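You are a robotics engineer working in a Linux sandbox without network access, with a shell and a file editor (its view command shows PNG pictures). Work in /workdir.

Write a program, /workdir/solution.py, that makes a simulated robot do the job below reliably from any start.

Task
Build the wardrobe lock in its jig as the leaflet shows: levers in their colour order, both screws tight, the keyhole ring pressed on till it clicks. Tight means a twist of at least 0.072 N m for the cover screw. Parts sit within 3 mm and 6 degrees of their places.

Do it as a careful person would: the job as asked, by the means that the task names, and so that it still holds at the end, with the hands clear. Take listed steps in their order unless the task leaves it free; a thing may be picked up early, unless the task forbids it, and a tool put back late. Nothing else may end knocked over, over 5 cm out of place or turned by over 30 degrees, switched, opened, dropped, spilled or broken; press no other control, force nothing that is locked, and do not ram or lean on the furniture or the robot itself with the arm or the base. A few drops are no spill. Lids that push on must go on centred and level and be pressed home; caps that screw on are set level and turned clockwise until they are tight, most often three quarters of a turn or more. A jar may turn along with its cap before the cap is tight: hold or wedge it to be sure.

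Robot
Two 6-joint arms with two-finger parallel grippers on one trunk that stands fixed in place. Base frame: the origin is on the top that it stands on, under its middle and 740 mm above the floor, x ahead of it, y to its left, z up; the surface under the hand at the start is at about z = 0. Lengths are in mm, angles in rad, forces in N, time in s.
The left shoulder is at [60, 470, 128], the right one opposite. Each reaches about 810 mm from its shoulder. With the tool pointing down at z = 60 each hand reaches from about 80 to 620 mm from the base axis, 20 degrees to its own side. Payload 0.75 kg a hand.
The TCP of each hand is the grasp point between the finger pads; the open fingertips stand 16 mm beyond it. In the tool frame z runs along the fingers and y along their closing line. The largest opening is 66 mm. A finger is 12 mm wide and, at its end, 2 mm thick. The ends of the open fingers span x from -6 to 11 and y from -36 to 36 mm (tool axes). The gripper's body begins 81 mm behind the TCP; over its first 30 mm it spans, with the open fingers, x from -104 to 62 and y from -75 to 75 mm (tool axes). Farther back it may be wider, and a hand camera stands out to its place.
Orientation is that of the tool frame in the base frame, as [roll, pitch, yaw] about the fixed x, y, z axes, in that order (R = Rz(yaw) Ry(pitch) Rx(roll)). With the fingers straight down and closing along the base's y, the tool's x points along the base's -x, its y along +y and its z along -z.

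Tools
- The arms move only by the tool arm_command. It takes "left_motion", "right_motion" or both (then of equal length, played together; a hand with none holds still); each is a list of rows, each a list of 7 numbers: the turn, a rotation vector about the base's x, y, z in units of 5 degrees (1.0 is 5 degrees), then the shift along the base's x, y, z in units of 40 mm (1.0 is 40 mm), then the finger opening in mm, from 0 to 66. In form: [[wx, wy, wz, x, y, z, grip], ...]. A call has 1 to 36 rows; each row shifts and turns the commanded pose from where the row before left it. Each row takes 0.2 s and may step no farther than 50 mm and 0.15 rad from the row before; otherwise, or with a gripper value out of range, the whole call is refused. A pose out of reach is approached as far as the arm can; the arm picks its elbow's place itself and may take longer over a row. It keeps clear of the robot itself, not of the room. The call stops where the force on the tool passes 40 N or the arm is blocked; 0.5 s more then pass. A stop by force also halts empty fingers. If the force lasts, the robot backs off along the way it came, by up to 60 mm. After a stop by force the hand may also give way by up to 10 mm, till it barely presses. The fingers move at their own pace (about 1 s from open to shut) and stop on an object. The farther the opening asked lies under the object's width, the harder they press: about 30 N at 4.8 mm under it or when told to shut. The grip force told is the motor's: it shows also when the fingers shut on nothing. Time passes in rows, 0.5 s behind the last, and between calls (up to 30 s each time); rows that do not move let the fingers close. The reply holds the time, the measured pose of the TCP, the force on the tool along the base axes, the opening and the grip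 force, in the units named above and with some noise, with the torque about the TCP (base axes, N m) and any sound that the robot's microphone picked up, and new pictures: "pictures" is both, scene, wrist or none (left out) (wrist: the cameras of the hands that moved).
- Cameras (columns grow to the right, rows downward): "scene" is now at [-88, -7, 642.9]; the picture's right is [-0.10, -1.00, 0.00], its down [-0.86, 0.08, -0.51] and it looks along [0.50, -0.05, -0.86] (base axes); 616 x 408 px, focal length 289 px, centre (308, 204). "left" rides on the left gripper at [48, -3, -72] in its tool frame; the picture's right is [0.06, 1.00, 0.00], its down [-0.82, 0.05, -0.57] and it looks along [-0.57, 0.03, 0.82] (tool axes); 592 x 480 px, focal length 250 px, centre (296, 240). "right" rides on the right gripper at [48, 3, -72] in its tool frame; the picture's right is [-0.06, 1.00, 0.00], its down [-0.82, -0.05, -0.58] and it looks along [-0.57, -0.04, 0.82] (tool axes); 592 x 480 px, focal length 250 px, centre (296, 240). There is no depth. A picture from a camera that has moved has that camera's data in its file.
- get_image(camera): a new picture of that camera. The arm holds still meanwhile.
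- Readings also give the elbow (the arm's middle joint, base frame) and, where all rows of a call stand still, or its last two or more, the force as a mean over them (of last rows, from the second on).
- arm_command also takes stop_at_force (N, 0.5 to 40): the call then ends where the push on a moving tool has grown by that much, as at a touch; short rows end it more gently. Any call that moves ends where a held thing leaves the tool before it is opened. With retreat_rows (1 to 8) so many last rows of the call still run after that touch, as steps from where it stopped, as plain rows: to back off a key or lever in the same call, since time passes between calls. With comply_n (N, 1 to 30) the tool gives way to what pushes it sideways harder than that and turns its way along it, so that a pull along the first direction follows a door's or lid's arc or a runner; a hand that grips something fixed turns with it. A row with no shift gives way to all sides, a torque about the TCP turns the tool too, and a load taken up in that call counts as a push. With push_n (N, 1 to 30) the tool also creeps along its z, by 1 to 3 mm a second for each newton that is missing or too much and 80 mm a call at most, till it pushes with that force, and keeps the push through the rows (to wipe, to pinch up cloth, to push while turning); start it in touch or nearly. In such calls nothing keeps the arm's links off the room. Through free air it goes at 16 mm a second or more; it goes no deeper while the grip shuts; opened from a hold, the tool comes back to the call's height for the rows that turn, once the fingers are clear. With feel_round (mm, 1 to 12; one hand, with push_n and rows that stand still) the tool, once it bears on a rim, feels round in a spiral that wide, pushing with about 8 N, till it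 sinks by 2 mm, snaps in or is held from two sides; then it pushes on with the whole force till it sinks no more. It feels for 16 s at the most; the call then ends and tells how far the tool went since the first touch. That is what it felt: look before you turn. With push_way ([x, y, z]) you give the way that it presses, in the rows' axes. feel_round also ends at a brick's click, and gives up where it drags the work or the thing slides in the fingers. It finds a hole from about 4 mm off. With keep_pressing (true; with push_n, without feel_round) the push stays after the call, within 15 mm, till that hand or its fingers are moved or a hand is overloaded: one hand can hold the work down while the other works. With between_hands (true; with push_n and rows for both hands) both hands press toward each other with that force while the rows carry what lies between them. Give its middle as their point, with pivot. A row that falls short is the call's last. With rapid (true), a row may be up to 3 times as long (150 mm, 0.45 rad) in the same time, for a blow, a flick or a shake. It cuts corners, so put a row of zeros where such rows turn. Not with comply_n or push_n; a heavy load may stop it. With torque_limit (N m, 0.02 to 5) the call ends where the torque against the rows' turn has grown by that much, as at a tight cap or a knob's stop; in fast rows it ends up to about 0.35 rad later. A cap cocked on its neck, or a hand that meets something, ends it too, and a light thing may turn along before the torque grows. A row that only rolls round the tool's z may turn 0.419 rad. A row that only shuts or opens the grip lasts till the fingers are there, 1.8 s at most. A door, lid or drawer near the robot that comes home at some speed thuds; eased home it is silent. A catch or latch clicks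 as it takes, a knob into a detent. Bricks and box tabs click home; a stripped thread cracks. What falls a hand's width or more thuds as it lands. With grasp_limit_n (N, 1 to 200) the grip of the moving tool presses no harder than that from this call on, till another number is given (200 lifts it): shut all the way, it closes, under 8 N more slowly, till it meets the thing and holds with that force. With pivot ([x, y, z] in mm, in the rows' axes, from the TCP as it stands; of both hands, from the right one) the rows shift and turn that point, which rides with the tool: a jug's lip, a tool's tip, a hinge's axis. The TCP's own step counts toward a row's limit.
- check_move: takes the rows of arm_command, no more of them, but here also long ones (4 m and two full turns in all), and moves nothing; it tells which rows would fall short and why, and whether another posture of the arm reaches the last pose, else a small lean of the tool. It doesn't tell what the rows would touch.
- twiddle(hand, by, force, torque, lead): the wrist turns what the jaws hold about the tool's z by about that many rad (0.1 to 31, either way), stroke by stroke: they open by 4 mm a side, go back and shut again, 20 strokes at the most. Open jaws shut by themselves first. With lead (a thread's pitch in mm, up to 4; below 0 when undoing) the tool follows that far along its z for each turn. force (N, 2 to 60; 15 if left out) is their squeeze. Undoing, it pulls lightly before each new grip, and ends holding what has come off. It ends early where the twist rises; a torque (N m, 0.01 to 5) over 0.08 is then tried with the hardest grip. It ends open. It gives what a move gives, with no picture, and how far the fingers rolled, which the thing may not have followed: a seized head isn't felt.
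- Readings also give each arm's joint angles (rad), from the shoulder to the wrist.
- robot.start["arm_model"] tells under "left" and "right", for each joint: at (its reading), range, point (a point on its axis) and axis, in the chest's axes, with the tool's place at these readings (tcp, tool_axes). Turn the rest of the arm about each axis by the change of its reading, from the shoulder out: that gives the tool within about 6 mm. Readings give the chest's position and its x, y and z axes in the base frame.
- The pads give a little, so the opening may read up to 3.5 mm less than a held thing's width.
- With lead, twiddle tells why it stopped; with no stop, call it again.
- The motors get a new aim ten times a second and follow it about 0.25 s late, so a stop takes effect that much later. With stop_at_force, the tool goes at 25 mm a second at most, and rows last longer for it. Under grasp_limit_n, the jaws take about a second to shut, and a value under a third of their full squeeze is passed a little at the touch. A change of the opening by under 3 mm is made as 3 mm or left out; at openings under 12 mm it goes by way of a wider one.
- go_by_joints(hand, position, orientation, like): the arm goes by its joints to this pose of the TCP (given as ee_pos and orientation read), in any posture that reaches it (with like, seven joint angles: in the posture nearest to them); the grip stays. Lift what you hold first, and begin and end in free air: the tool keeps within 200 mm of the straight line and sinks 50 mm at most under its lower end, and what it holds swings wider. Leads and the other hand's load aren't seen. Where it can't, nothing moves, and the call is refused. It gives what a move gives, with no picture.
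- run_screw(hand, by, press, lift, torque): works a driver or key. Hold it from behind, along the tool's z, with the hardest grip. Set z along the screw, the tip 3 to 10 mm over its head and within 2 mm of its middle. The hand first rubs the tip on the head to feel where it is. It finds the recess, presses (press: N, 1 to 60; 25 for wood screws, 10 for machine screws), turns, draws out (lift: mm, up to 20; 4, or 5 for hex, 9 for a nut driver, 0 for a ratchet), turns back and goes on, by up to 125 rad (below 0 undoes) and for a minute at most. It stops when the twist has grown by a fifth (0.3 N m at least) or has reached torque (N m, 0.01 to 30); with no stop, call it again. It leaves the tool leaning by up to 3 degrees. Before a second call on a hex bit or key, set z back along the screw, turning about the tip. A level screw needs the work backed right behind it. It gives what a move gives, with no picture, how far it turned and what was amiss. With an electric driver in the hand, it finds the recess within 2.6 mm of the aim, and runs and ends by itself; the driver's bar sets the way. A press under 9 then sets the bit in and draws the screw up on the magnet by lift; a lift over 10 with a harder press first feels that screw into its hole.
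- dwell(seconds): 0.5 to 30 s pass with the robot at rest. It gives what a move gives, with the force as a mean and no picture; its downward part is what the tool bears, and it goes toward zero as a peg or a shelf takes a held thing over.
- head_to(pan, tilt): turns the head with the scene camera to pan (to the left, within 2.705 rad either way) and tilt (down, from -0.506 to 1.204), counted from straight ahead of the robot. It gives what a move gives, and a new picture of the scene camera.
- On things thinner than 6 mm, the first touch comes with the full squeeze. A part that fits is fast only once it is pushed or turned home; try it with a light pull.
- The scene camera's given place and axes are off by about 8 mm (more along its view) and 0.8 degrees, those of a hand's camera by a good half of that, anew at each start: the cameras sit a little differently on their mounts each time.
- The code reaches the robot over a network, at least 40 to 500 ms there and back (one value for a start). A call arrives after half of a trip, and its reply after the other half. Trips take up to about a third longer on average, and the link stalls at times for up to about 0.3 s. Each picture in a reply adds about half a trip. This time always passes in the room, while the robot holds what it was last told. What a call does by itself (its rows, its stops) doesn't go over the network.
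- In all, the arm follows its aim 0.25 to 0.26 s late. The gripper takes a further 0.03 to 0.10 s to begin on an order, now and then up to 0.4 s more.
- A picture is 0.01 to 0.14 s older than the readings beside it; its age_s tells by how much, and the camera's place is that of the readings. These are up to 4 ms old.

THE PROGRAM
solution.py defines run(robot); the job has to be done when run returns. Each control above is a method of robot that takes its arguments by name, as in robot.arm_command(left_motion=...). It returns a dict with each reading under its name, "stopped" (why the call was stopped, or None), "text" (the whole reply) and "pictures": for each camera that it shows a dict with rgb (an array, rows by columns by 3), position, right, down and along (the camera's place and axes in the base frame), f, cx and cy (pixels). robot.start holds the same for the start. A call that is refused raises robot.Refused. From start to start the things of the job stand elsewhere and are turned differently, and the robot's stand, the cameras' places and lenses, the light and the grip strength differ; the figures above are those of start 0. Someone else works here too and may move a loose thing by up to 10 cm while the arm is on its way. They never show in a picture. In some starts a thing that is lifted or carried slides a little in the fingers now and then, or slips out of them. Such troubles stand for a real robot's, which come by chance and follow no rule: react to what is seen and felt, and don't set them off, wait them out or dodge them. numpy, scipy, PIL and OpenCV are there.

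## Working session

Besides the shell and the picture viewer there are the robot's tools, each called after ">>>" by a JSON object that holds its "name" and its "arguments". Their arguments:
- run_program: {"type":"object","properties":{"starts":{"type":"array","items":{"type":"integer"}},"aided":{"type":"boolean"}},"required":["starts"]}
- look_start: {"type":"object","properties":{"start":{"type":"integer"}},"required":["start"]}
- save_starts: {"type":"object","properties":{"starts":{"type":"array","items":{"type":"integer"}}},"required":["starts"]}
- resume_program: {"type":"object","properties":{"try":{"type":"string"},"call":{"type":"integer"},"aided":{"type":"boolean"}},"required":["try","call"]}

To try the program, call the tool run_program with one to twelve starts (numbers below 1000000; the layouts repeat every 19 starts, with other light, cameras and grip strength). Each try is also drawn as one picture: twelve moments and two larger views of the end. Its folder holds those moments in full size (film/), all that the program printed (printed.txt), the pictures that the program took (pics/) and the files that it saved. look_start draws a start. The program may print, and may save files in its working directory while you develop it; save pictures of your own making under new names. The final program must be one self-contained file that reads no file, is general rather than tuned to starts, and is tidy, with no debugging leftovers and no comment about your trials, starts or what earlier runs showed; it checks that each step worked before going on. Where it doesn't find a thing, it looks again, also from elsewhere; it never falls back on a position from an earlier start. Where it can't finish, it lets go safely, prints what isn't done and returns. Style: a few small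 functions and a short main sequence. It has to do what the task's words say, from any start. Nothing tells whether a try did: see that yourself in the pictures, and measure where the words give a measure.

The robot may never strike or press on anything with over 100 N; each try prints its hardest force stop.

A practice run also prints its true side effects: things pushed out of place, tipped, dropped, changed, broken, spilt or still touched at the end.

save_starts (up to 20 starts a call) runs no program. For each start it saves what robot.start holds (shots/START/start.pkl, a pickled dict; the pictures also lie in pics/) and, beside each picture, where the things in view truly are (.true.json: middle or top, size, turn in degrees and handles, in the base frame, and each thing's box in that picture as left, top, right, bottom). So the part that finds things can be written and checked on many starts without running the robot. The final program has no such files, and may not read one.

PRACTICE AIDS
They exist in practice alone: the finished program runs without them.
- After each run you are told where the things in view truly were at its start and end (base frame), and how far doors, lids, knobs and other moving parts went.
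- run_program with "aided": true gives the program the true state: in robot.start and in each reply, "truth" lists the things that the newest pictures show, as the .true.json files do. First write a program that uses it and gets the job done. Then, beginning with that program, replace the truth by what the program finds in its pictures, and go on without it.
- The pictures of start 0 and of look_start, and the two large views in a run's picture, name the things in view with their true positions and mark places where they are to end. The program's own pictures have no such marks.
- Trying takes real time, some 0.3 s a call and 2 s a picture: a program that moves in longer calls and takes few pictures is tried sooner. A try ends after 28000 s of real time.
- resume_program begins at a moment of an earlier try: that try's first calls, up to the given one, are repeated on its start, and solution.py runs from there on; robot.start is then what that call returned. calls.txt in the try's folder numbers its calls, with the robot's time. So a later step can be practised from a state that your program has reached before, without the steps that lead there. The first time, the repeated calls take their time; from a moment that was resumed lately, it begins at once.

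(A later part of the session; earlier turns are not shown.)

```bash
cd /workdir && cat src/32_search.py src/35_fingers.py src/40_kin.py src/45_arm.py
```

```text
def search_edges(view, shape, guesses, offsets, others=(), slack=1.5, keep=3):
    """The poses, among the guesses shifted by the offsets, whose edges match the picture best."""
    field, found = view.edge_field(slack), []
    moves = offsets @ view.camera[:3, :3]
    for T in guesses:
        points, tangents = visible_edges(view, shape, T, others, cropped=False)
        thin = slice(None, None, len(points) // 120 + 1)
        seen = inv(view.camera) @ T
        p, t = apply(seen, points[thin]), tangents[thin] @ seen[:3, :3].T
        if len(p) < 6 or p[:, 2].min() < 20:
            continue
        way = t[:, :2] - p[:, :2] / p[:, 2:] * t[:, 2:]
        layer = np.round(np.arctan2(way[:, 0], -way[:, 1]) * 8 / np.pi).astype(int) % 8
        p = (p + moves[:, None]).astype("f4")
        pixels = (view.f * p[..., :2] / p[..., 2:] + view.centre + 0.5).astype(int)
        u, v = (pixels[..., k].clip(0, field.shape[2 - k] - 1) for k in (0, 1))
        score = field[layer, v, u].mean(1)
        for _ in range(keep):
            best = score.argmax()
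            found.append((score[best], pose(offsets[best]) @ T))
            score[norm(offsets - offsets[best], axis=1) < 2 * slack * p[0, 0, 2] / view.f + 1] = -1
    return [T for _, T in sorted(found, key=lambda hit: -hit[0])[:keep]]


def lattice(span, step, heights=(0,)):
    """Offsets within a level disc, at each of the heights."""
    line = np.arange(-(span // step), span // step + 0.5) * step
    grid = np.stack(np.meshgrid(line, line, heights), -1).reshape(-1, 3)
    return grid[norm(grid[:, :2], axis=1) <= span + step / 2]


def locate(views, shape, guesses, span, sigma, others=(), heights=(0,), keep=3):
    """Search round the guesses in the first view, then fit the best matches to all. Returns the best fit."""
    view = views[0]
    per_pixel = apply(inv(view.camera), guesses[0][:3, 3])[2] / view.f
    step = max(1.5 * per_pixel, span / 25)
    slack = min(4, max(1.5, round(step / max(per_pixel, 0.1))))
    matches = search_edges(view, shape, guesses, lattice(span, step, heights), others, slack, keep)
    reaches = (slack + len(views), slack + len(views) - 1, 2, 1.5, 1, 1, 0.7, 0.7)
    fits = [fit_edges(views, shape, T, sigma, others, reaches, pose(apply(T, shape.points.mean(0)))) for T in matches]
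    return max(fits, key=lambda fit: fit.merit, default=Fit(guesses[0]))


# ---------------------------------------------------------------- the fingers

# Sections through a finger in the tool's frame: z, x from, x to, y from, y to (y from its pad).
FINGER = np.array([(16, -1.6, 8.2, 0, 1.69), (-30, -18.65, 17.35, 4.77, 21.8),
                   (-46, -25.5, 27, 6.4, 25), (-60, -31.5, 23.5, 8, 24)])


def finger_corners(width):
    """Corners of the sections, by finger and section."""
    corners = np.array([[(x, y + width / 2, z) for x in (x0, x1) for y in (y0, y1)] for z, x0, x1, y0, y1 in FINGER])
    return np.array([corners, corners * (1, -1, 1)])


def finger_outline(width):
    """Points and tangents of the fingers' outline, as a shape gives them."""
    lines = []
    for tip, root in finger_corners(width)[:, :2]:
        lines += [[tip[0] + (tip[0] - root[0]) * k for k in (-0.04, -1.3)], [root[3], tip[3] + (root[3] - tip[3]) * 0.04]]
    ends = [sample_line(tip[[2, 0]] + (tip[[0, 2]] - tip[[2, 0]]) * 0.15, 0.9) for tip in finger_corners(width)[:, 0]]
    return (np.vstack(part) for part in zip(*[sample_line(line, 2) for line in lines], *ends))


def find_mount(picture, mount, width):
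    """Correct the camera's pose in the tool's frame by the fingers' outline in its picture."""
    view = View(picture, mount)
    points, tangents = finger_outline(width)
    grey = np.log(cv2.GaussianBlur(view.rgb.astype("f4").mean(2), (0, 0), 1.5) + 0.3 * view.level)
    dx, dy = cv2.Sobel(grey, cv2.CV_32F, 1, 0), cv2.Sobel(grey, cv2.CV_32F, 0, 1)
    pixels = view.project(points)
    normals = unit(view.project(points + tangents) - pixels)[:, ::-1] * (1, -1)
    middles = view.project(finger_corners(width)[:, :2].mean((1, 2)))[(points[:, 1] < 0).astype(int)]
    normals *= np.sign(((pixels - middles) * normals).sum(1))[:, None]
    moves = lattice(14, 1, np.arange(-14, 15))
    pixels = view.project(points[::2] + moves[:, None])
    brighter = view.sample(dx, pixels) * normals[::2, 0] + view.sample(dy, pixels) * normals[::2, 1]
    T = pose(moves[np.tanh(brighter).mean(1).argmax()])
    outline = SimpleNamespace(edges=lambda eye: (points, tangents), hides=lambda p, eye: np.zeros(len(p), bool))
    fit = fit_edges([view], outline, T, spread(4, 4, 0.4, 0.4), reaches=(4, 3, 2, 2, 1.5, 1, 1, 0.8, 0.8))
    return inv(fit.T) @ mount, fit.score


def mask_fingers(view, tool, width):
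    for finger in apply(tool, finger_corners(width)):
        for piece in zip(finger, finger[1:]):
            cv2.fillConvexPoly(view.free, cv2.convexHull(np.int32(view.project(np.vstack(piece)).round())), 0)
    view.free = cv2.erode(view.free, np.ones((7, 7)))


def finger_points(width):
    """Points all through the lowest 28 mm of both fingers."""
    z, a, b = (v.reshape(-1, 1) for v in np.meshgrid([0, 2, 4, 7, 10, 14, 20, 28], np.linspace(0, 1, 7), [0, 0.5, 1]))
    z, x0, x1, y0, y1 = (FINGER[0] + (FINGER[1] - FINGER[0]) * z / 46).T
    points = np.c_[x0 + (x1 - x0) * a[:, 0], width / 2 + y0 + (y1 - y0) * b[:, 0], z]
    return np.vstack([points, points * (1, -1, 1)])


# ---------------------------------------------------------------- kinematics

TIP = np.array([3.3, 0.0, 16.0])
DOWN = turn("y", 180)


def spin_z(a):
    c, s = np.cos(a), np.sin(a)
    return np.array([[c, -s, 0], [s, c, 0], [0, 0, 1]])


def spin_y(a):
    c, s = np.cos(a), np.sin(a)
    return np.array([[c, 0, s], [0, 1, 0], [-s, 0, c]])


class Chain:
    """An arm's six joints: waist, shoulder, elbow and a spherical wrist."""

    def __init__(self, start, hand):
        model = start["arm_model"][hand]
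        points = np.array(model["point"]) + start["chest position"]
        self.shoulder, elbow, wrist = points[1], points[3], points[5]
        self.sense = np.sign(model["axis"][0][2])
        self.upper, self.fore = norm(elbow - self.shoulder), norm(wrist - elbow)
        self.hand = norm(np.array(model["tcp"]) + start["chest position"] - wrist)
        upper = elbow - self.shoulder
        out = np.cross(model["axis"][1], (0, 0, 1))
        self.crank = np.arctan2(upper @ out, upper[2]) - model["at"][1]

    def frames(self, q):
        """The joints' places and axes, and the tool's pose."""
        s = self.sense
        waist = spin_z(s * q[0])
        elbow = self.shoulder + waist @ spin_y(q[1] + self.crank)[:, 2] * self.upper
        fore = waist @ spin_y(q[1] + q[2])
        wrist = elbow + fore[:, 2] * self.fore
        rolled = fore @ spin_z(s * q[3])
        R = rolled @ spin_y(q[4]) @ spin_z(s * q[5])
        places = np.array([self.shoulder, self.shoulder, elbow, wrist, wrist, wrist])
        axes = np.array([(0, 0, s), waist[:, 1], waist[:, 1], s * fore[:, 2], rolled[:, 1], s * R[:, 2]])
        return places, axes, pose(wrist + R[:, 2] * self.hand, R)

    def tool(self, q):
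        return self.frames(q)[2]

    def joints(self, T, roll=0.0):
        """The elbow-up joint angles for a tool pose, with the last one nearest to roll."""
        d = T[:3, 3] - T[:3, 2] * self.hand - self.shoulder
        bearing, reach, a, b = np.arctan2(d[1], d[0]), norm(d), self.upper, self.fore
        bend = np.arccos(np.clip((reach ** 2 - a ** 2 - b ** 2) / (2 * a * b), -1, 1))
        lean = np.arctan2(norm(d[:2]), d[2]) - np.arctan2(b * np.sin(bend), a + b * np.cos(bend))
        W = (spin_z(bearing) @ spin_y(lean + bend)).T @ T[:3, :3]
        s = self.sense
        last = s * np.arctan2(W[2, 1], -W[2, 0])
        return np.array([s * bearing, lean - self.crank, bend + self.crank, s * np.arctan2(W[1, 2], W[0, 2]),
                         np.arccos(np.clip(W[2, 2], -1, 1)), roll + (last - roll + np.pi) % (2 * np.pi) - np.pi])


# ---------------------------------------------------------------- the arms

LOW = np.array([-0.9, -0.3, 0.5, -1.4, 0.3, -2.93])
HIGH = np.array([2.3, 1.12, 2.9, 1.4, 2.05, 2.93])
WIND_UP = np.array([0.012, 0, 0, 0.015, 0, 0.015])  # loads the joints that hardly turn on the way down
SLACK = np.array([0.005, 0.028, 0.018, 0.008, 0.011, 0.008])  # what friction swallows when a joint turns back
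OPEN = 66


def within_reach(q):
    return bool((q > LOW).all() and (q < HIGH).all())


def raised(T, z):
    return shift(z=z) @ T


class Arm:
    """One arm. Joint angles are as the motors read them; poses are true ones, once calibrated."""

    def __init__(self, robot, hand):
        self.robot, self.hand, self.reply = robot, hand, robot.start
        self.chain, self.offsets, self.opening = Chain(robot.start, hand), np.zeros(6), OPEN
        self.aim, self.picture = self.read, robot.start["pictures"][hand]
        self.mount = inv(self.tool) @ View(self.picture).camera
        self.home = self.joints(shift(380, -420 * self.chain.sense, 230) @ DOWN)

    @property
    def read(self):
        R = Rotation.from_euler("xyz", self.reply[self.hand + "_orientation"]).as_matrix()
        return self.chain.joints(pose(self.reply[self.hand + "_ee_pos"], R))

    @property
    def tool(self):
        return self.tool_at(self.read)

    @property
    def width(self):
        return self.reply[self.hand + "_width"]

    def tool_at(self, q):
        return self.chain.tool(q + self.offsets)

    def joints(self, T):
        return self.chain.joints(T) - self.offsets

    def rows(self, q, count=None):
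        """Rows that take the aim to the joint angles q."""
        def steps(n):
            poses = [self.chain.tool(between) for between in np.linspace(self.aim, q, n + 1)]
            return np.array([np.r_[to_twist(b @ inv(a))[3:] / rad(5), (b - a)[:3, 3] / 40]
                             for a, b in zip(poses, poses[1:])])
        longest = norm(steps(6).reshape(6, 2, 3), axis=2).max(0)
        rows = steps(max(count or 1, int(6 * (longest / (1.55, 0.9)).max()) + 1))
        self.aim = np.array(q)
        return [[*row, self.opening] for row in rows.tolist()]

    def rest(self, count=1):
        return [[0.0] * 6 + [self.opening]] * count

    def send(self, rows, **options):
        """Play the rows. False if they were cut short; the aim is then where the arm stands."""
        for first in range(0, len(rows), 36):
            self.reply = self.robot.arm_command(**{self.hand + "_motion": rows[first:first + 36]}, **options)
            if self.reply["stopped"] or "out of reach" in self.reply["text"]:
                self.aim = self.read
                return False
        return True

    def use(self, tool, **options):
        """Call one of the robot's own routines, which leave the aim where the arm stands."""
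        self.reply = getattr(self.robot, tool)(hand=self.hand, **options)
        self.aim = self.read
        return self.reply

    def grip(self, opening):
        self.opening = float(np.clip(opening, 0, OPEN))
        self.send(self.rest(2))

    def look(self):
        self.picture = self.robot.get_image(camera=self.hand)["pictures"][self.hand]
        return self.view()

    def view(self):
        view = View(self.picture, self.tool @ self.mount)
        mask_fingers(view, self.tool, self.width)
        return view

    def descent(self, T, rise):
        """Rows that come down on T from above, with every joint loaded the way it will go on."""
        top, middle, end = (self.joints(raised(T, z)) for z in (rise, 0.55 * rise, 0))
        wound = top + WIND_UP * np.where(middle > end - 1e-6, 1, -1)
        return self.rows(wound, 2) + self.rest() + self.rows(middle, 2) + self.rows(end, 4)

    def settle(self, T, points=(TIP,), tolerance=0.5, rise=32):
        """Come down on T again and again until the points (in the tool's frame) are on their places."""
        for attempt in range(10):
            if not self.send(self.descent(T, rise)):
                return False
            miss = apply(self.tool, points) - apply(T, points)
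            if norm(miss[:, :2], axis=1).max() < tolerance * (1 + 0.1 * attempt) and -2 < miss[0, 2] < 4:
                break
            self.aim += (self.read - self.aim) * max(1 / (attempt + 1.4), 0.35)
        note('  settle', attempt + 1, miss[0])  #D
        return True

    def lower(self, T, overrun=8):
        """Go straight down to T, pressing lightly if need be. Returns the height that is left."""
        below = 0
        rows = self.rows(self.joints(T), int((self.tool[2, 3] - T[2, 3]) / 4) + 1)
        while self.send(rows) and below < overrun and (left := self.tool[2, 3] - T[2, 3]) > 0.8:
            below += np.clip(left, 1.5, 4)
            rows = self.rows(self.joints(raised(T, -below)))
        return self.tool[2, 3] - T[2, 3]

    def slack(self, share):
        """The lead of the aim that takes up so much of the joints' friction on the way up."""
        way = np.tanh((self.joints(raised(self.tool, 10)) - self.read) / 0.003)
        return share * SLACK * way + (1 - way ** 2) * (self.aim - self.read)

    def rest_on_friction(self):
        """Stop pulling downward, so that a jolt does not let the hand sink."""
        self.send(self.rows(self.read + self.slack(0.5)))

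    def lift(self, height=32):
        """Go straight up, taking up the joints' slack first."""
        tool, lead, rows = self.tool, self.slack(1), []
        for z in np.linspace(0, height, 5):
            rows += self.rows(np.clip(self.joints(raised(tool, z)) + lead, LOW - 0.1, HIGH + 0.08))
        return self.send(rows)
```

```bash
cd /workdir && cat src/50_bench.py src/55_calibrate.py src/60_find.py
```

```text
# ---------------------------------------------------------------- the bench and the ways over it

TRAVEL_HEIGHT = 105
JIG_TOP = 12
APPROACH, RELEASE = 9, 4  # how much wider than a part the fingers open to take it and to let it go
RELAY = 8  # the cost of setting a part down on its way
# Balls round the hand in the tool's frame: x, y, z, radius.
BODY = np.array([(-86, 0, -99, 24), (-86, 0, -125, 24), (-50, 0, -110, 28), (46, 0, -80, 20), (0, 0, -112, 32),
                 (0, 58, -99, 22), (0, -58, -99, 22), (0, 0, -150, 40), (0, 0, -200, 45),
                 (0, 35, -50, 26), (0, -35, -50, 26), (3, 30, 5, 10), (3, -30, 5, 10)])


class Bench:
    """What is known of the workplace."""

    def __init__(self, robot):
        self.robot, self.arms = robot, [Arm(robot, hand) for hand in ("right", "left")]
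        self.jig, self.views, self.dice = None, [], np.random.default_rng(0)
        self.built = {}  # the parts in the lock, with their poses in the jig's frame
        self.leaflets = np.array([(1e4, 0.0)])  # points along the feet of the leaflets, which lean back

    def solids(self, jig=None):
        """The shapes and poses of the jig and of the parts in it."""
        jig = self.jig if jig is None else jig
        return [(JIG, jig)] + [(part.shape, jig @ T) for part, T in self.built.items()]

    def before_leaflets(self, spots):
        nearest = np.abs(self.leaflets[:, 1] - spots[..., 1:2].astype("f4")).argmin(-1)
        return spots[..., 0] < self.leaflets[nearest, 0] + 5

    def room(self, arm, q):
        """How far the arm stays from the leaflets, the mast, its own stand and the things on the table."""
        places, _, tool = arm.chain.frames(q + arm.offsets)
        x, y, z = np.vstack([apply(tool, BODY[:, :3]), np.linspace(places[3], places[2], 4)]).T
        radius = np.r_[BODY[:, 3], [40] * 4]
        ahead = (self.leaflets[:, :1] + 0.35 * z - x).clip(0) * 0.94
        leaflet = np.sqrt(ahead ** 2 + (self.leaflets[:, 1:] - y) ** 2 + (z - 270).clip(0) ** 2).min(0)
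        mast = np.hypot(x, y) - np.where(z < 75, 45, 25)
        stand = np.maximum(np.hypot(x - places[0, 0], y - places[0, 1]) - 100, z - 170)
        table = np.where(np.r_[BODY[:, 2] < -60, [True] * 4], z - 22, 1e3)
        return (np.min([leaflet, mast, stand, table], 0) - radius).min()

    def aloft(self, arm, q):
        """Joint angles over q with the fingertips at the height of travel."""
        tool = arm.tool_at(q)
        tool = raised(tool, max(0, TRAVEL_HEIGHT - apply(tool, TIP)[2]))
        inward = unit((arm.chain.shoulder - tool[:3, 3]) * (1, 1, 0))
        for step in (0, 10, -10, 20, -20, 35, -35, 50, -50):
            if within_reach(above := arm.joints(pose(step * inward) @ tool)):
                return above
        return np.clip(arm.joints(tool), LOW, HIGH)

    def way(self, arm, q):
        """Joint waypoints to q at the height of travel, round the leaflets and the mast."""
        start, end = self.aloft(arm, arm.aim), self.aloft(arm, q)
        inner = arm.joints(shift(270, -200 * arm.chain.sense, 170) @ DOWN)
        middle = self.aloft(arm, (start + end) / 2)
        corners = [np.r_[inner[:5], roll] for roll in (start[5], end[5])]
        enough = min(25, self.room(arm, start) - 3, self.room(arm, end) - 3)
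        for via in ([middle], corners[:1], corners[1:], corners):
            way = [start, *via, end]
            if all(self.room(arm, between) > enough for a, b in zip(way, way[1:]) for between in np.linspace(a, b, 9)):
                break
        return way

    def clear(self, but=None):
        """Send the arms home, all but one."""
        for arm in self.arms:
            if arm is not but and np.abs(arm.aim - arm.home).max() > 0.15:
                arm.send(sum((arm.rows(q) for q in self.way(arm, arm.home)), []))

    def go(self, arm, T):
        """Travel to T and come down on it. False if the move was cut short."""
        self.clear(but=arm)
        top = arm.joints(raised(T, 32))
        near = norm(arm.tool[:2, 3] - T[:2, 3]) < 12 and np.abs(top - arm.aim)[3:].max() < 0.25
        rows = sum((arm.rows(q) for q in ([] if near else self.way(arm, top))), [])
        if not arm.send(rows + arm.descent(T, 32) + arm.rest()):
            return False
        arm.aim = arm.read
        return True

    def strain(self, arm, T, rise=32):
        """A cost for working at T: infinite if the arm cannot, high if it is cramped there."""
        low, high = arm.joints(T), arm.joints(raised(T, rise))
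        if not (within_reach(low) and within_reach(high)):
            return np.inf
        room = self.room(arm, low)
        stretch = max(0, 0.95 - high[2]) ** 2 * 8 + max(0, -0.1 - high[1]) * 6 + 0.03 * low[5] ** 2
        return np.inf if room < 0 else stretch + 6 * np.exp(-room / 10)

    def viewpoints(self, arm, target, distance):
        """Tool poses that show the target clear of the fingers, each with a cost."""
        ray = arm.mount[:3, :3] @ unit(np.array([0, -0.42, 1]))
        for yaw in range(-180, 180, 15):
            for pitch in (-25, -11, 5, 20, 35):
                T = turn("z", yaw) @ turn("y", -pitch) @ DOWN
                T[:3, 3] = target - T[:3, :3] @ (arm.mount[:3, 3] + ray * distance)
                if apply(T, TIP)[2] > 54 and np.isfinite(cost := self.strain(arm, T)):
                    yield cost + 4 * (1 + T[2, :3] @ ray), T


# ---------------------------------------------------------------- getting to know the bench

class Unfinished(Exception):
    """The job cannot be taken further."""


def read_scene(bench):
    """Find the jig's middle and the leaflets' feet in a picture from the head."""
    for pan, tilt in ((0, 1.0), (0.3, 0.9), (-0.3, 1.1)):
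        view = View(bench.robot.head_to(pan=pan, tilt=tilt)["pictures"]["scene"])
        grid = np.stack(np.meshgrid(np.arange(0, 720, 3), np.arange(-480, 480, 3), [0], indexing="ij"), -1)[:, :, 0]
        warmth = view.sample(view.tint, view.project(grid))[..., 0]
        near = (grid[..., 0] < 450) & (np.abs(grid[..., 1]) < 300)
        warmth -= np.percentile(warmth[near], 60)
        blue = cv2.blur(-warmth.clip(-1, 0), (53, 31)) * near
        if blue.max() > 0.4:
            middle = grid[blue > 0.95 * blue.max()].mean(0)
            pale = (warmth < -0.22) & (grid[..., 0] > middle[0] + 110)
            pale = cv2.morphologyEx(pale.astype("u1"), cv2.MORPH_CLOSE, np.ones((3, 3)))
            pale = cv2.morphologyEx(pale, cv2.MORPH_OPEN, np.ones((9, 51)))
            feet = grid[pale.argmax(0), np.arange(grid.shape[1]), :2][pale.any(0)]
            bench.leaflets = np.vstack([bench.leaflets, feet[::4]])
            return shift(*middle[:2], JIG_TOP)
    raise Unfinished("the jig was not found")


def adjust(bench, sightings, guess):
    """Fit the jig's pose and each arm's joint offsets and camera mount to the sightings of the jig."""
    about = pose(TIP)
    sigma = np.r_[spread(30, 0.3, 0.05, 8), np.tile(np.r_[0.015, 0.012, 0.012, [0.04] * 3, spread(0.3, 0.3, 0.2, 0.2)], 2)]

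    def assume(x):
        x = x * sigma
        bench.jig = guess @ from_twist(x[:6])
        for arm, own in zip(bench.arms, x[6:].reshape(2, 12)):
            arm.offsets, arm.mount = own[:6], about @ from_twist(own[6:]) @ inv(about) @ arm.mount_by_fingers

    def misfit(x):
        assume(x)
        return np.concatenate([weight @ to_twist(inv(bench.jig) @ arm.tool_at(q) @ arm.mount @ seen)
                               for arm, q, seen, weight in sightings] + [x])

    assume(least_squares(misfit, np.zeros(len(sigma)), loss="soft_l1", f_scale=2, ftol=1e-3).x)


def sight_jig(bench, view, first):
    """The jig's fit in the view. An arm's first sighting is sought widely."""
    fit = locate([view], JIG, [bench.jig @ turn("z", a) for a in (-2, 0, 2)], 16, spread(8, 8, 3, 3), heights=(-6, 0, 6))
    if first:
        turned = [bench.jig @ turn("z", a) for a in range(0, 360, 5)]
        fit = locate([view], JIG, turned, 60, spread(12, 12, 5, 5), keep=6)
    for _ in range(3 if first else int(fit.score < 0.7)):
        leaning = [fit.T @ turn("x", a) @ turn("y", b) for a in (-4, 0, 4) for b in (-4, 0, 4)]
        fit = max(fit, locate([view], JIG, leaning, 16, spread(8, 8, 3, 3), heights=(-8, 0, 8)), key=lambda f: f.score)
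    return fit


def calibrate(bench):
    """Look at the jig from several sides with each hand. This places the jig and corrects the arms."""
    rough = bench.jig = read_scene(bench)
    sightings, guess = [], None
    for arm in bench.arms:
        arm.mount_by_fingers = arm.mount
    for arm in bench.arms:
        nominal, mounts, taken, good = arm.mount, [], [], 0
        choices = [c for d in (185, 230) for c in bench.viewpoints(arm, bench.jig[:3, 3], d) if c[0] < 2.5]
        while good < 6:
            if len(taken) == 12 or not choices:
                raise Unfinished(f"the {arm.hand} hand's camera could not make out the jig")
            def novelty(choice):
                q = arm.joints(choice[1])
                return min([norm((q - other) * (3, 2, 2, 2.5, 2.5, 1)) for other in taken], default=0) - 0.4 * choice[0]
            bench.go(arm, max(choices, key=novelty)[1])
            taken.append(arm.read)
            arm.look()
            mounts.append(find_mount(arm.picture, nominal, arm.width))
            arm.mount = arm.mount_by_fingers = max(mounts, key=lambda mount: mount[1])[0]
            view = arm.view()
            fit = sight_jig(bench, view, first=good == 0)
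            if fit.score > 0.58 and fit.count > 100:
                covariance = inv(fit.information + 1e-3 * np.eye(6)) + np.diag(spread(0.15, 0.15, 0.05, 0.05) ** 2)
                sightings.append((arm, arm.read, inv(view.camera) @ fit.T, np.linalg.cholesky(inv(covariance)).T))
                guess = shift(*fit.T[:2, 3], JIG_TOP) @ turn("z", yaw_of(fit.T)) if guess is None else guess
                adjust(bench, sightings, guess)
                good += 1
    bench.leaflets += (bench.jig - rough)[:2, 3].clip(-20, 20)


def survey(bench, distance=300):
    """Take pictures until the whole table in front of the robot has been seen."""
    spots = np.stack(np.meshgrid(np.arange(-40, 560, 20), np.arange(-340, 370, 20), [0]), -1).reshape(-1, 3)
    spots = spots[bench.before_leaflets(spots) & (norm(spots, axis=1) > 70)]
    bench.views = []
    for arm in bench.arms:
        bench.clear(but=arm)
        arm.grip(OPEN)
        own = spots[spots[:, 1] * arm.chain.sense < 15]
        probe, choices = arm.view(), []
        for target in own[bench.dice.choice(len(own), 14)]:
            for cost, T in sorted(bench.viewpoints(arm, target, distance), key=lambda choice: choice[0])[:12]:
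                probe.camera = T @ arm.mount
                seen = probe.sees(own) & (norm(own - probe.eye, axis=1) < 1.3 * min(distance, probe.eye[2]))
                choices.append((seen, T))
        unseen = np.ones(len(own), bool)
        for _ in range(8):
            seen, T = max(choices, key=lambda choice: (choice[0] & unseen).sum())
            if (seen & unseen).sum() < 3:
                break
            bench.go(arm, T)
            bench.views.append(arm.look())
            unseen &= ~seen


# ---------------------------------------------------------------- finding the parts

TABLE = np.stack(np.meshgrid(np.arange(-100, 620, 2), np.arange(-420, 420, 2), [0]), -1)[:, :, 0]


def painted_spots(view, part, allowed):
    """Allowed places that show a patch of the part's paint and size amid bare wood: score, place and yaw."""
    spots = TABLE + (0, 0, np.mean(part.levels) + apply(part.rests[0], part.middle)[2])
    pixels = view.project(spots)
    like = view.likeness(part.paint, spots).astype("f4")
    known = view.sample(view.free, pixels, cv2.INTER_NEAREST) * allowed
    other = np.where(known, (norm(view.sample(view.contrast, pixels)[..., :2], axis=2) / 0.25).clip(0, 1), 0.3)
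    line = np.arange(-(part.size[0] // 4) - 7, part.size[0] // 4 + 8) * 2
    cells, scores = np.stack(np.meshgrid(line, line, [0]), -1)[:, :, 0], []
    for yaw in range(0, 180, 10 if part.size[0] > 50 else 30):
        outside = norm((np.abs(apply(turn("z", -yaw), cells))[..., :2] + 3 - np.array(part.size) / 2).clip(0), axis=2) - 3
        patch, band = outside < 0, (outside > 4) & (outside < 10)
        scores.append(cv2.filter2D(like, -1, patch / patch.sum()) * (1 - cv2.filter2D(other.astype("f4"), -1, band / band.sum())) ** 2)
    score = np.max(scores, 0) * allowed * np.minimum(1, 330 / norm(spots - view.eye, axis=2)) ** 2
    peaks = (score > 0.02) & (score == cv2.dilate(score, np.ones((9, 9))))
    return list(zip(score[peaks], spots[peaks], np.argmax(scores, 0)[peaks] * 180 / len(scores)))


def judge(views, part, fit):
    """Add to a fit how sure it is to be the part, from its edges and its paint."""
    patch, fit.belief = apply(fit.T, part.patch), 0.0
    for view in views:
        if (shown := view.sees(patch)).sum() > 2:
            paint = view.likeness(part.paint, patch[None])[0, shown].mean()
            fit.belief = max(fit.belief, fit.score * min(1, paint / 0.35) ** 0.5 * np.mean(shown) ** 0.2)
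    return fit


def recognise(views, part, spot, yaw):
    """The part's best fit with its paint about the spot and its length about the yaw, either way round."""
    sigma = spread(3, 2, 1, 8) if part.round else spread(4, 4, 3, 3)
    fits = []
    for rest in part.rests:
        middle = apply(rest, part.middle)
        yaws = [0] if part.round and tilt_of(rest) < 1 else np.arange(0, 360, 15 if part.round else 5)
        yaws = [a for a in yaws if part.size[0] < 50 or abs((a - yaw + 90) % 180 - 90) < 23]
        for level in part.levels:
            place = pose(views[0].on_plane(views[0].project(spot), level + middle[2]))
            guesses = [place @ turn("z", a) @ pose(-middle) @ rest for a in yaws]
            fits.append(locate(views, part.shape, guesses, 4 + 0.2 * part.size[0], sigma))
    fit, about = max(fits, key=lambda fit: fit.merit), pose(part.middle)
    for _ in range(2 if part.leans else 0):
        leaning = [fit.T @ about @ lean @ inv(about) for lean in part.leans]
        other = locate(views, part.shape, leaning, 5, sigma, heights=(-4, 0, 4), keep=4)
        if other.merit < fit.merit + 0.01:
            break
        fit = other
    return judge(views, part, fit)


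def candidates(part, views, allowed):
    """Fits of the part at the likeliest places in the views, the most convincing first."""
    spots = sorted(((*spot, view) for view in views for spot in painted_spots(view, part, allowed)), key=lambda s: -s[0])
    doubtful = []
    for score, spot, yaw, view in spots[:25]:
        fit = recognise([view], part, spot, yaw)
        if fit.belief > part.plain + 0.18:
            yield fit
        else:
            doubtful.append((fit.belief ** 3 * score, fit))
    yield from (fit for _, fit in sorted(doubtful, key=lambda pair: -pair[0]))


def inspect(bench, arm, part, spot, allowed=True):
    """Look at the spot from above and from one side. Returns the part's best fit about there."""
    choices, views = list(bench.viewpoints(arm, spot, 150)), []
    arm.opening = OPEN

    def cost(choice):
        ray = unit(apply(choice[1], arm.mount[:3, 3]) - spot)
        apart = min([norm(ray - unit(view.eye - spot)) for view in views] + [0.55])
        return choice[0] - 4 * apart + 0.1 * norm(arm.joints(choice[1]) - arm.aim)
    while choices and len(views) < 2:
        bench.go(arm, min(choices, key=cost)[1])
        views.append(arm.look())
    near = allowed & (norm((TABLE - spot)[..., :2], axis=2) < 45)
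    spots = sorted(painted_spots(views[0], part, near), key=lambda s: -s[0])[:3] if views else []
    fits = [recognise(views, part, place, yaw) for score, place, yaw in spots if score > 0.5 * spots[0][0]]
    return max(fits, key=lambda fit: fit.belief, default=judge([], part, Fit(pose(spot))))


def find(bench, part):
    """The pose of a loose part. The table is surveyed anew if the part is not where it was seen."""
    on_jig = (np.abs(apply(inv(bench.jig), TABLE))[..., :2] < (91, 53)).all(2)
    allowed = bench.before_leaflets(TABLE) & (norm(TABLE, axis=2) > 55) & ~on_jig
    for attempt in range(4):
        if attempt:
            survey(bench, 330 - 30 * attempt)
        tried = []
        for guess in candidates(part, bench.views, allowed):
            spot = apply(guess.T, part.middle)
            if all(norm(spot - other) > 25 for other in tried):
                tried.append(spot)
                fit = inspect(bench, handiest(bench, part, guess.T), part, spot, allowed)
                note('inspect', part.name, guess.belief, fit.belief, err(part, fit.T))  #D
                if fit.belief > part.plain:
                    return fit.T
            if len(tried) > attempt + 1:
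                break
    raise Unfinished(f"the {part.name} was not found")
```

```bash
cd /workdir && cat src/65_plan.py src/70_handle.py hooks.py exp.py last.sh; cat dev.py
```

```text
# ---------------------------------------------------------------- choosing a grasp

def grasp_pose(part, yaw, pitch):
    """The tool's pose in the part's frame, turned about the part's axis and pitched about the closing line."""
    return pose(part.grip) @ turn("z", yaw) @ turn("y", pitch) @ DOWN @ pose((0, 0, part.depth) - TIP)


def grasps(part, T):
    """The ways to grip the part as it lies, each with a cost."""
    if not part.round:
        return [(grasp_pose(part, yaw, pitch), (pitch / 25) ** 2 + 1.5 * (yaw > 0) * (part.width == 19))
                for yaw in (0, 180) for pitch in (0, -8, 8, -16, 16, -24, 24, -32, 32)]
    if tilt_of(T) < 30:
        return [(grasp_pose(part, yaw, pitch), (pitch / 25) ** 2)
                for yaw in range(0, 360, 15) for pitch in (0, -10, 10, -20, 20, -30, 30)]
    up = np.degrees(np.arctan2(T[2, 1], T[2, 0]))
    return [(grasp_pose(part, up + roll + 180 * (side < 0), side * pitch), (roll / 20) ** 2 + ((pitch - 42) / 15) ** 2 + 0.8 * (side < 0))
            for roll in (0, -12, 12, -24, 24) for side in (1, -1) for pitch in range(30, 76, 5)]


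def clash(tool, part, solids, play):
    """How much higher the tool has to stay for the fingers, opened by play, to clear the solids."""
    points = apply(tool, np.vstack([finger_points(part.width + more) for more in (1.5, play)]))
    return max(0, *(shape.depth(apply(inv(T), points)) for shape, T in solids))


def seats(bench, part):
    return [bench.jig @ part.seat @ turn("z", yaw) for yaw in (range(0, 360, 15) if part.round else [0])]


def placing(bench, arm, part, grasp):
    """The cheapest way to seat the part that is held so: cost and the tool's pose."""
    best = np.inf, None
    for seat in seats(bench, part):
        tool = seat @ grasp
        cost = bench.strain(arm, tool, 32 + part.entry)
        if cost < best[0]:
            cost += 0.3 * clash(tool, part, bench.solids(), RELEASE)
            best = min(best, (cost, tool), key=lambda pair: pair[0])
    return best


def plans(bench, part, T, failed=()):
    """The ways to take the part from T to its seat, cheapest first: cost, arm and grasp."""
    found, known = [], {}
    for arm in bench.arms:
        for grasp, cost in grasps(part, T):
            tool = T @ grasp
            cost += bench.strain(arm, tool, 55)
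            if np.isfinite(cost):
                cost += 0.5 * clash(tool, part, bench.solids(), APPROACH)
                cost += sum(2 * np.exp(-(norm(np.cross(tool[:3, 1], other[:3, 1])) / 0.25) ** 2) for other in failed)
                key = arm, round(grasp[2, 0], 2) if part.round else grasp.tobytes()
                if key not in known:
                    known[key] = placing(bench, arm, part, grasp)[0]
                found.append((cost + min(known[key], RELAY), arm, grasp))
    return sorted(found, key=lambda plan: plan[0])


def handiest(bench, part, T):
    """The arm that is best placed to take the part."""
    ways = plans(bench, part, T)
    return ways[0][1] if ways else min(bench.arms, key=lambda arm: norm(arm.chain.shoulder - T[:3, 3]))


# ---------------------------------------------------------------- taking and seating a part

def holding(arm, part):
    return -4.5 < arm.width - part.width < 3.5


def take(bench, arm, part, T, grasp):
    """Pick the part up. Returns its pose in the tool's frame, or None with the hand empty and clear."""
    arm.opening = min(OPEN, part.width + APPROACH)
    bench.go(arm, raised(T @ grasp, 26))
    view = arm.look()
    fit = locate([view], part.shape, [T], 12, spread(4, 1, 1, 3))
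    note(' hover', fit.score, fit.count, (fit.T - T)[:3, 3])  #D
    if fit.score < part.plain - 0.08:
        return None
    tool = fit.T @ grasp
    if arm.settle(raised(tool, 15), tolerance=0.9) and (left := arm.lower(tool)) < part.depth + 0.5:
        arm.rest_on_friction()
        arm.grip(0)
        held = inv(arm.tool) @ fit.T
        note(' grip', left, arm.width, (inv(tool) @ arm.tool)[:3, 3])  #D
        if holding(arm, part):
            if arm.lift(40) and holding(arm, part):
                return shift(y=-apply(held, part.grip)[1]) @ held
            arm.grip(OPEN)
            return None
        arm.grip(part.width + APPROACH)
    arm.lift(40)
    return None


def sight_lock(bench, view, hand=()):
    """The pose of the lock's frame in the view: by the jig, then the case, then the cover, as far as they are there."""
    fit = locate([view], JIG, [bench.jig], 5, spread(2, 1, 0.5, 1), bench.solids()[1:] + list(hand), keep=2)
    jig = lock = fit.T
    for part, T in bench.built.items():
        if part.shape in (CASE, COVER):
            others = [solid for solid in bench.solids(jig) if solid[0] is not part.shape] + list(hand)
            T = fit_edges([view], part.shape, jig @ T, spread(0.4, 0.2, 0.15, 0.3), others, (2, 1.5, 1, 1, 0.7, 0.7)).T
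            lock = T @ inv(part.seat)
    return jig, lock


def sight_held(arm, view, part, held):
    """The fit of the part in the fingers, where it may have slid."""
    T, about = arm.tool @ held, arm.tool @ pose(apply(held, part.grip))
    fit = fit_edges([view], part.shape, T, [1.5, 0.7, 0.8, rad(1.5), rad(1.5), rad(3)], about=about)
    if fit.score < part.plain + 0.1:
        slid = [about @ shift(x, 0, z) @ turn("y", a) @ inv(about) @ T
                for x in (-3, 0, 3) for z in (-3, 0, 3) for a in range(-24, 25, 6)]
        other = locate([view], part.shape, slid, 1.5, spread(1.5, 1.5, 4, 4), keep=5)
        fit = other if other.merit > fit.merit + 0.05 else fit
    return fit


def line_up(bench, arm, part, held, seat):
    """Bring the held part just over its seat. Returns its pose in hand and the tool's pose at the seat."""
    for attempt in range(4):
        view = arm.look()
        fit = sight_held(arm, view, part, held)
        note(' held', fit.score, fit.count, to_twist(inv(arm.tool @ held) @ fit.T) * [1, 1, 1, 57, 57, 57])  #D
        if not holding(arm, part):
            break
        held = inv(arm.tool) @ fit.T
        goal = sight_lock(bench, view, [(part.shape, fit.T)])[1] @ seat @ inv(held)
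        keys = apply(held, part.keys)
        miss = apply(arm.tool, keys) - apply(goal, keys)
        note(' miss', miss.ravel())  #D
        if attempt and norm(miss[:, :2], axis=1).max() < part.play * (1 + 0.3 * attempt) or attempt == 3:
            return held, goal
        arm.settle(raised(goal, part.entry + 5), keys, tolerance=0.9 * part.play)
    return held, None


def put(bench, arm, part, held):
    """Seat the held part and let go of it. False if it was lost on the way."""
    tool = placing(bench, arm, part, inv(held))[1]
    seat = inv(bench.jig) @ tool @ held
    seat = part.seat @ turn("z", yaw_of(seat) * part.round)
    bench.go(arm, raised(tool, part.entry + 12))
    for attempt in range(6):
        held, goal = line_up(bench, arm, part, held, seat)
        if goal is None:
            return False
        short = clash(goal, part, bench.solids(), RELEASE)
        left = arm.lower(raised(goal, short))
        note(' lower', short, left, (apply(arm.tool, apply(held, part.keys)) - apply(goal, apply(held, part.keys)))[:, :2].ravel(), arm.reply[arm.hand + '_contact_force'])  #D
        if left < 3:
            break
        arm.lift(20)
    arm.rest_on_friction()
    arm.grip(part.width + RELEASE)
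    arm.lift(45)
    return True


def in_lock(bench, arm, part):
    """Look at the part's seat. Returns the part's pose in the jig's frame if it is about there."""
    arm.opening = OPEN
    choices = bench.viewpoints(arm, apply(bench.jig @ part.seat, part.middle), 150)
    bench.go(arm, min(choices, key=lambda choice: choice[0] + 0.2 * norm(arm.joints(choice[1]) - arm.aim))[1])
    view = arm.look()
    jig, lock = sight_lock(bench, view)
    fit = judge([view], part, locate([view], part.shape, [lock @ part.seat], 3, spread(1.5, 2, 2, 3), bench.solids(jig)))
    note('seated', fit.score, fit.belief, to_twist(inv(lock @ part.seat) @ fit.T) * [1, 1, 1, 57, 57, 57], true(part))  #D
    return inv(jig) @ fit.T if fit.belief > part.plain - 0.1 else None


def install(bench, part):
    failed = []
    for attempt in range(6):
        T = find(bench, part)
        cost, arm, grasp = plans(bench, part, T, failed)[0]
        note(' plan', arm.hand, cost, np.degrees(np.arcsin(grasp[2, 0])))  #D
        held = take(bench, arm, part, T, grasp)
        if held is None:
            failed.append(T @ grasp)
        elif put(bench, arm, part, held) and (T := in_lock(bench, arm, part)) is not None:
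            bench.built[part] = T
            return
        else:
            raise Unfinished('debug')
    raise Unfinished(f"the {part.name} could not be seated")


# ---- development hooks
import pickle, time, traceback, os
np.set_printoptions(precision=1, suppress=True, linewidth=170)
LOG = dict(looks=[], truth={}, notes=[], marks={})
CALLS = [0]
def note(*a):
    line = '%d/%d ' % (CALLS[0], len(LOG['looks']) - 1) + ' '.join('%.2f' % x if isinstance(x, float) else str(np.array(x) if isinstance(x, list) else x) for x in a)
    LOG['notes'].append(line)
def _truths(part):
    key = {'case': 'lock case', 'bolt': 'lock bolt', 'cover': 'lock cover'}.get(part.name, 'cover screw' if 'screw' in part.name else part.name.replace(' lever', ' lock lever'))
    return [t for t in LOG.get('now') or [] if t['name'] == key]
def true(part): return [(t['centre'], t['yaw'], t['tilt']) for t in _truths(part)].__repr__().replace('.0', '')
def err(part, T):
    p = part.shape.points; c = apply(T, (p.min(0) + p.max(0)) / 2 + [0, 0, -1 if part.shape is COVER or 'lever' in part.name else 0])
    return min([c - t['centre'] for t in _truths(part)], key=norm, default=c)
def state(bench):
    return dict(jig=bench.jig, leaflets=bench.leaflets, built={p.name: T for p, T in bench.built.items()},
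                arms=[(a.offsets, a.mount, a.aim, a.opening) for a in bench.arms], views=[v.index for v in bench.views], call=CALLS[0])
def checkpoint(bench, name):
    LOG['marks'][name] = state(bench); note('==== done', name)
class Spy:
    def __init__(s, robot): s._r = robot; s.start = robot.start; s.Refused = robot.Refused; s.note(robot.start)
    def note(s, r):
        if r.get('truth'): LOG['now'] = r['truth']
    def __getattr__(s, name):
        def call(**k):
            r = getattr(s._r, name)(**k); CALLS[0] += 1; s.note(r)
            if r['stopped'] or 'out of reach' in r['text']: note('   !!', name, r['stopped'], [l for l in r['text'].split('\n') if 'out of reach' in l].__repr__())
            for l in r['text'].split('\n'):
                if l.startswith(('sound', 'heard')) or 'microphone' in l: note('   ))', l)
            return r
        return call
def restore(robot, run, mark, parts):
    L = pickle.load(open('/workdir/runs/%s/log.pkl' % run, 'rb')); S = L['marks'][mark]
    b = Bench(SimpleNamespace(start=L['start'])); b.robot = robot; b.jig, b.leaflets = S['jig'], S['leaflets']
    LOG['start'] = L['start']; CALLS[0] = S['call']
    for a, (a.offsets, a.mount, a.aim, a.opening) in [(a, x) for a, x in zip(b.arms, S['arms'])]: a.robot, a.reply = robot, robot.start
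    b.built = {p: S['built'][p.name] for p in parts if p.name in S['built']}
    for i in S['views']:
        l = L['looks'][i]; LOG['looks'].append(l)
        v = View(dict(rgb=cv2.imdecode(l['jpg'], 1), f=l['f'], cx=296, cy=240, right=[1, 0, 0], down=[0, 1, 0], along=[0, 0, 1], position=[0, 0, 0]), l['camera'])
        mask_fingers(v, l['tool'], l['width']); v.index = len(LOG['looks']) - 1; b.views.append(v)
    return b
_look = Arm.look
def look(self):
    v = _look(self)
    LOG['looks'].append(dict(h=self.hand, call=CALLS[0], jpg=cv2.imencode('.png', self.picture['rgb'], [cv2.IMWRITE_PNG_COMPRESSION, 1])[1], f=self.picture['f'], camera=v.camera, tool=self.tool, width=self.width, truth=LOG.get('now')))
    v.index = len(LOG['looks']) - 1
    return v
Arm.look = look
_run = run
def run(robot):
    t = time.process_time(); LOG['start'] = robot.start
    try: _run(Spy(robot))
    except Exception: print(traceback.format_exc()[-400:])
    print('cpu %.0f' % (time.process_time() - t), 'looks', len(LOG['looks']), 'calls', CALLS[0])
    if 'bench' in LOG: LOG['end'] = state(LOG.pop('bench'))
    pickle.dump(LOG, open('log.pkl', 'wb')); open('notes.txt', 'w').write('\n'.join(LOG['notes']) + '\n')
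def screws(): return str([(t['centre'], t['yaw'], t['tilt']) for t in LOG.get('now') or [] if 'screw' in t['name'] and 'cross' not in t['name'] and t['centre'][2] > 20]).replace('.0', '')
def extra(r): return ' | '.join(l for l in r['text'].split('\n') if not l.startswith(('time_s', 'left_', 'right_', 'chest', 'head')))
def tw(T): return to_twist(T) * [1, 1, 1, 57.3, 57.3, 57.3]


def run(robot):
    parts = list_parts()
    bench = restore(robot, '023_start4', 'lined', parts); LOG['bench'] = bench; CALLS[0] = 575
    arm = bench.arms[1]; arm.aim = arm.read; arm.opening = 18
    axis = bench.jig @ shift(*BOSSES[0], 0)
    s = arm.chain.sense
    def at(z, roll=2.7):
        q = arm.joints(axis @ shift(z=z + 16) @ DOWN); q[5] = roll
        return arm.tool_at(q)
    def yaw():
        y = {t['name']: t['yaw'] for t in LOG['now'] if t['centre'][2] > 20}
        return '%d' % (y.get('cover screw', 0) - y.get('lock case', -90) - 90)
    def roll(by, step=0.135, **k):
        n = int(np.ceil(abs(by) / step)); z = arm.chain.tool(arm.aim)[:3, 2]
        arm.aim = arm.aim + [0, 0, 0, 0, 0, by * s]
        return arm.send([[*(z * by / n / rad(5)).tolist(), 0, 0, 0, arm.opening]] * n, **k)
    view = arm.look()
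    jig, lock = sight_lock(bench, view)
    axis = lock @ shift(*BOSSES[0], 0)
    def regrip(r=2.7, limit=200):
        arm.grip(18); arm.lift(20); bench.go(arm, at(40, r))
        arm.settle(at(37, r), [(0, 0, 16)], 0.5); arm.lower(at(23.3, r)); arm.opening = 0; arm.send(arm.rest(6), grasp_limit_n=limit)
    def trace(n, tag):
        out = []
        for k in range(n):
            roll(rad(2), **({'pictures': 'wrist'} if k % 3 == 2 else {})); out.append('%.0f' % (1000 * (arm.read[5] - arm.aim[5])) + ('(%s)' % yaw() if k % 3 == 2 else ''))
        note(tag, ' '.join(out))
    regrip(); roll(4.0, pictures='wrist'); note('run in', yaw())
    regrip(); trace(33, 'seat')
    arm.grip(18); roll(-rad(66)); trace(18, 'air')
    regrip(1.0); roll(-1.6, 0.4, pictures='wrist'); note('undone', yaw())
    for limit in (22, 26, 200):
        for k in range(3):
            regrip(2.7, limit); out = []
            for j in range(3):
                ok = roll(1.0, pictures='wrist'); out.append(yaw())
                if not ok: break
            note('limit', limit, arm.reply['left_grasp_force'], ' '.join(out), apply(inv(axis) @ arm.tool, (0, 0, 16)), arm.width)
    arm.grip(18); arm.lift(20); arm.look(); note(yaw())
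#!/bin/bash
# last.sh first_look [scale] : notes + crops of the newest run
cd /workdir; R=$(ls runs | tail -1); cut -c1-${W:-400} runs/$R/notes.txt; python - <<PY
from dev import *
L=LD('runs/$R'); n=len(L['looks'])
grid(show('$R',range(max(${1:-0},n-12),n),s=${2:-2},box=(196,90,396,290)),4)
PY
import glob,pickle,sys,json,time
for _f in sorted(glob.glob('/workdir/src/*.py')):
    exec(compile(open(_f).read(),_f,'exec'))
from ds import *
np.set_printoptions(precision=2,suppress=True,linewidth=160)
def overlay(view,items,s=3,box=None,others=(),label=None,margin=15):
    im=view.rgb; allp=[]
    for shape,T in items:
        P,t=visible_edges(view,shape,T,others)
        if len(P): allp.append(view.project(apply(T,P)))
    allp=np.vstack(allp) if allp else np.array([[0,0],[591,479.]])
    if box is None:
        x0,y0=np.maximum(allp.min(0)-margin,0).astype(int); x1,y1=np.minimum(allp.max(0)+margin,im.shape[1::-1]).astype(int)
    else: x0,y0,x1,y1=box
    if s>20: s=s/max(x1-x0,y1-y0)
    c=crop(im,x0,y0,x1,y1,s,label,0,0.7)
    for u,v in allp:
        cv2.circle(c,(int((u-x0+.5)*s*16-8),int((v-y0+.5)*s*16-8)),12,(255,0,0),-1,cv2.LINE_AA,4)
    return c
def bundle(make,params,free,obs,iters=8,reaches=(3,2,1.5,1,1,.8,.7,.7),psig=1.0):
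    """obs: list of [view,T]; refines params and poses"""
    p0=dict(params)
    for it in range(iters):
        reach=reaches[min(it,len(reaches)-1)]
        sh=make(params); eps=1e-4
        shs=[make({**params,k:params[k]+eps}) for k in free]
        n=len(free); H=np.eye(n)/psig**2; g=np.array([p0[k]-params[k] for k in free])/psig**2
        back=[];sc=[]
        for o in obs:
            view,T=o[:2]
            f=fit_edges([view],sh,T,spread(10,10,5,5),reaches=(reach,reach)); T=o[1]=f.T; sc.append(f.score)
            eye=apply(inv(T),view.eye); P,t=sh.edges(eye)
            keep=view.sees(apply(T,P))&(norm(np.cross(t,unit(P-eye)),axis=1)>.25)&~sh.hides(P,eye)
            off,st,J=edge_terms(view,P[keep],t[keep],T,reach)
            K=[]
            for s2 in shs:
                P2,_=s2.edges(eye)
                K.append(((P2-P)[keep]/eps*J[:,:3]).sum(1) if len(P2)==len(P) else np.zeros(keep.sum()))
            K=np.array(K).T; w=st/(1+(off/(.6*reach))**2)**2
            A=J.T*w@J+np.diag(1/spread(10,10,5,5)**2); B=J.T*w@K
            H+=K.T*w@K-B.T@np.linalg.solve(A,B); g+=K.T@(w*off)-B.T@np.linalg.solve(A,J.T@(w*off))
            back.append((A,B,J.T@(w*off)))
        d=np.linalg.solve(H,g)
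        for k,x in zip(free,d): params[k]+=x
        for o,(A,B,b) in zip(obs,back): o[1]=o[1]@from_twist(np.linalg.solve(A,b-B@d))
    print('scores',np.array(sc)); sd=np.sqrt(np.diag(inv(H)))
    print(', '.join(f'{k}={params[k]:.2f}({s:.2f})' for k,s in zip(free,sd)))
    return params
def rough_mask(view):
    g=cv2.GaussianBlur(view.rgb.astype('f4').max(2),(0,0),1)
    m=np.zeros(g.shape,'u1')
    cv2.fillPoly(m,[np.array([[0,215],[215,175],[222,215],[140,480],[0,480]]),np.array([[592,225],[365,180],[358,220],[440,480],[592,480]])],1)
    view.free=1-m
    return view
def multi(v,sh,T,r=8,n=1,sig=spread(8,6,3,4),reaches=(10,7,5,4,3,2,1.5,1.5),yaws=(0,)):
    best=None
    for dx in np.linspace(-r,r,2*n+1):
      for dy in np.linspace(-r,r,2*n+1):
       for a in yaws:
        f=fit_edges([v],sh,shift(dx,dy,0)@T@turn('z',a),sig,reaches=reaches)
        if best is None or f.score>best.score: best=f
    return best
def V(r): return rough_mask(View(r['pictures'][r['h']]))
def toolT(r,h): return pose(r[h+'_ee_pos'],Rotation.from_euler('xyz',r[h+'_orientation']).as_matrix())
def nominal(r,h): return inv(toolT(r,h))@View(r['pictures'][h]).camera
def HV(r,mount,h=None,tool=None):
    h=h or r['h']; tool=toolT(r,h) if tool is None else tool
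    v=View(r['pictures'][h],tool@mount); mask_fingers(v,tool,r[h+'_width']); return v
JIGS={0:(300,-80),1:(200,20),2:(250,-80),3:(250,-30),4:(200,20),5:(250,-30),6:(250,-30),7:(250,-30),8:(250,-130),9:(250,-30),10:(300,20),11:(300,20),12:(300,-80),13:(200,20),14:(200,20),15:(250,20),16:(300,-80),17:(250,-130),18:(250,20)}
RUNS=sorted(glob.glob('/workdir/runs/01[23]_start*'))
def look_view(l):
    rgb=cv2.imdecode(l['jpg'],1)
    v=View(dict(rgb=rgb,f=l['f'],cx=296,cy=240,right=[1,0,0],down=[0,1,0],along=[0,0,1],position=[0,0,0]),l['camera'])
    mask_fingers(v,l['tool'],l['width']); v.tool=l['tool']; v.h=l['h']; return v
def LD(run): return pickle.load(open(run+'/log.pkl','rb'))
def note(*a): pass
def err(*a): pass
def true(*a): pass
def bench_of(run,mark='end'):
    L=LD('/workdir/runs/'+run); S=L['end'] if mark=='end' else L['marks'][mark]; P={p.name:p for p in list_parts()}
    b=Bench(SimpleNamespace(start=L['start'])); b.jig,b.leaflets=S['jig'],S['leaflets']
    for a,x in zip(b.arms,S['arms']): a.offsets,a.mount,a.aim,a.opening=x
    b.built={P[n]:T for n,T in S['built'].items()}
    return b,L,P
def show(run,idx,cols=4,s=.8,box=None):
    L=LD('/workdir/runs/'+run); ims=[]
    for i in idx:
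        im=cv2.imdecode(L['looks'][i]['jpg'],1); x0,y0,x1,y1=box or (0,0,592,480)
        ims.append(crop(im,x0,y0,x1,y1,s,i,0))
    return ims
```

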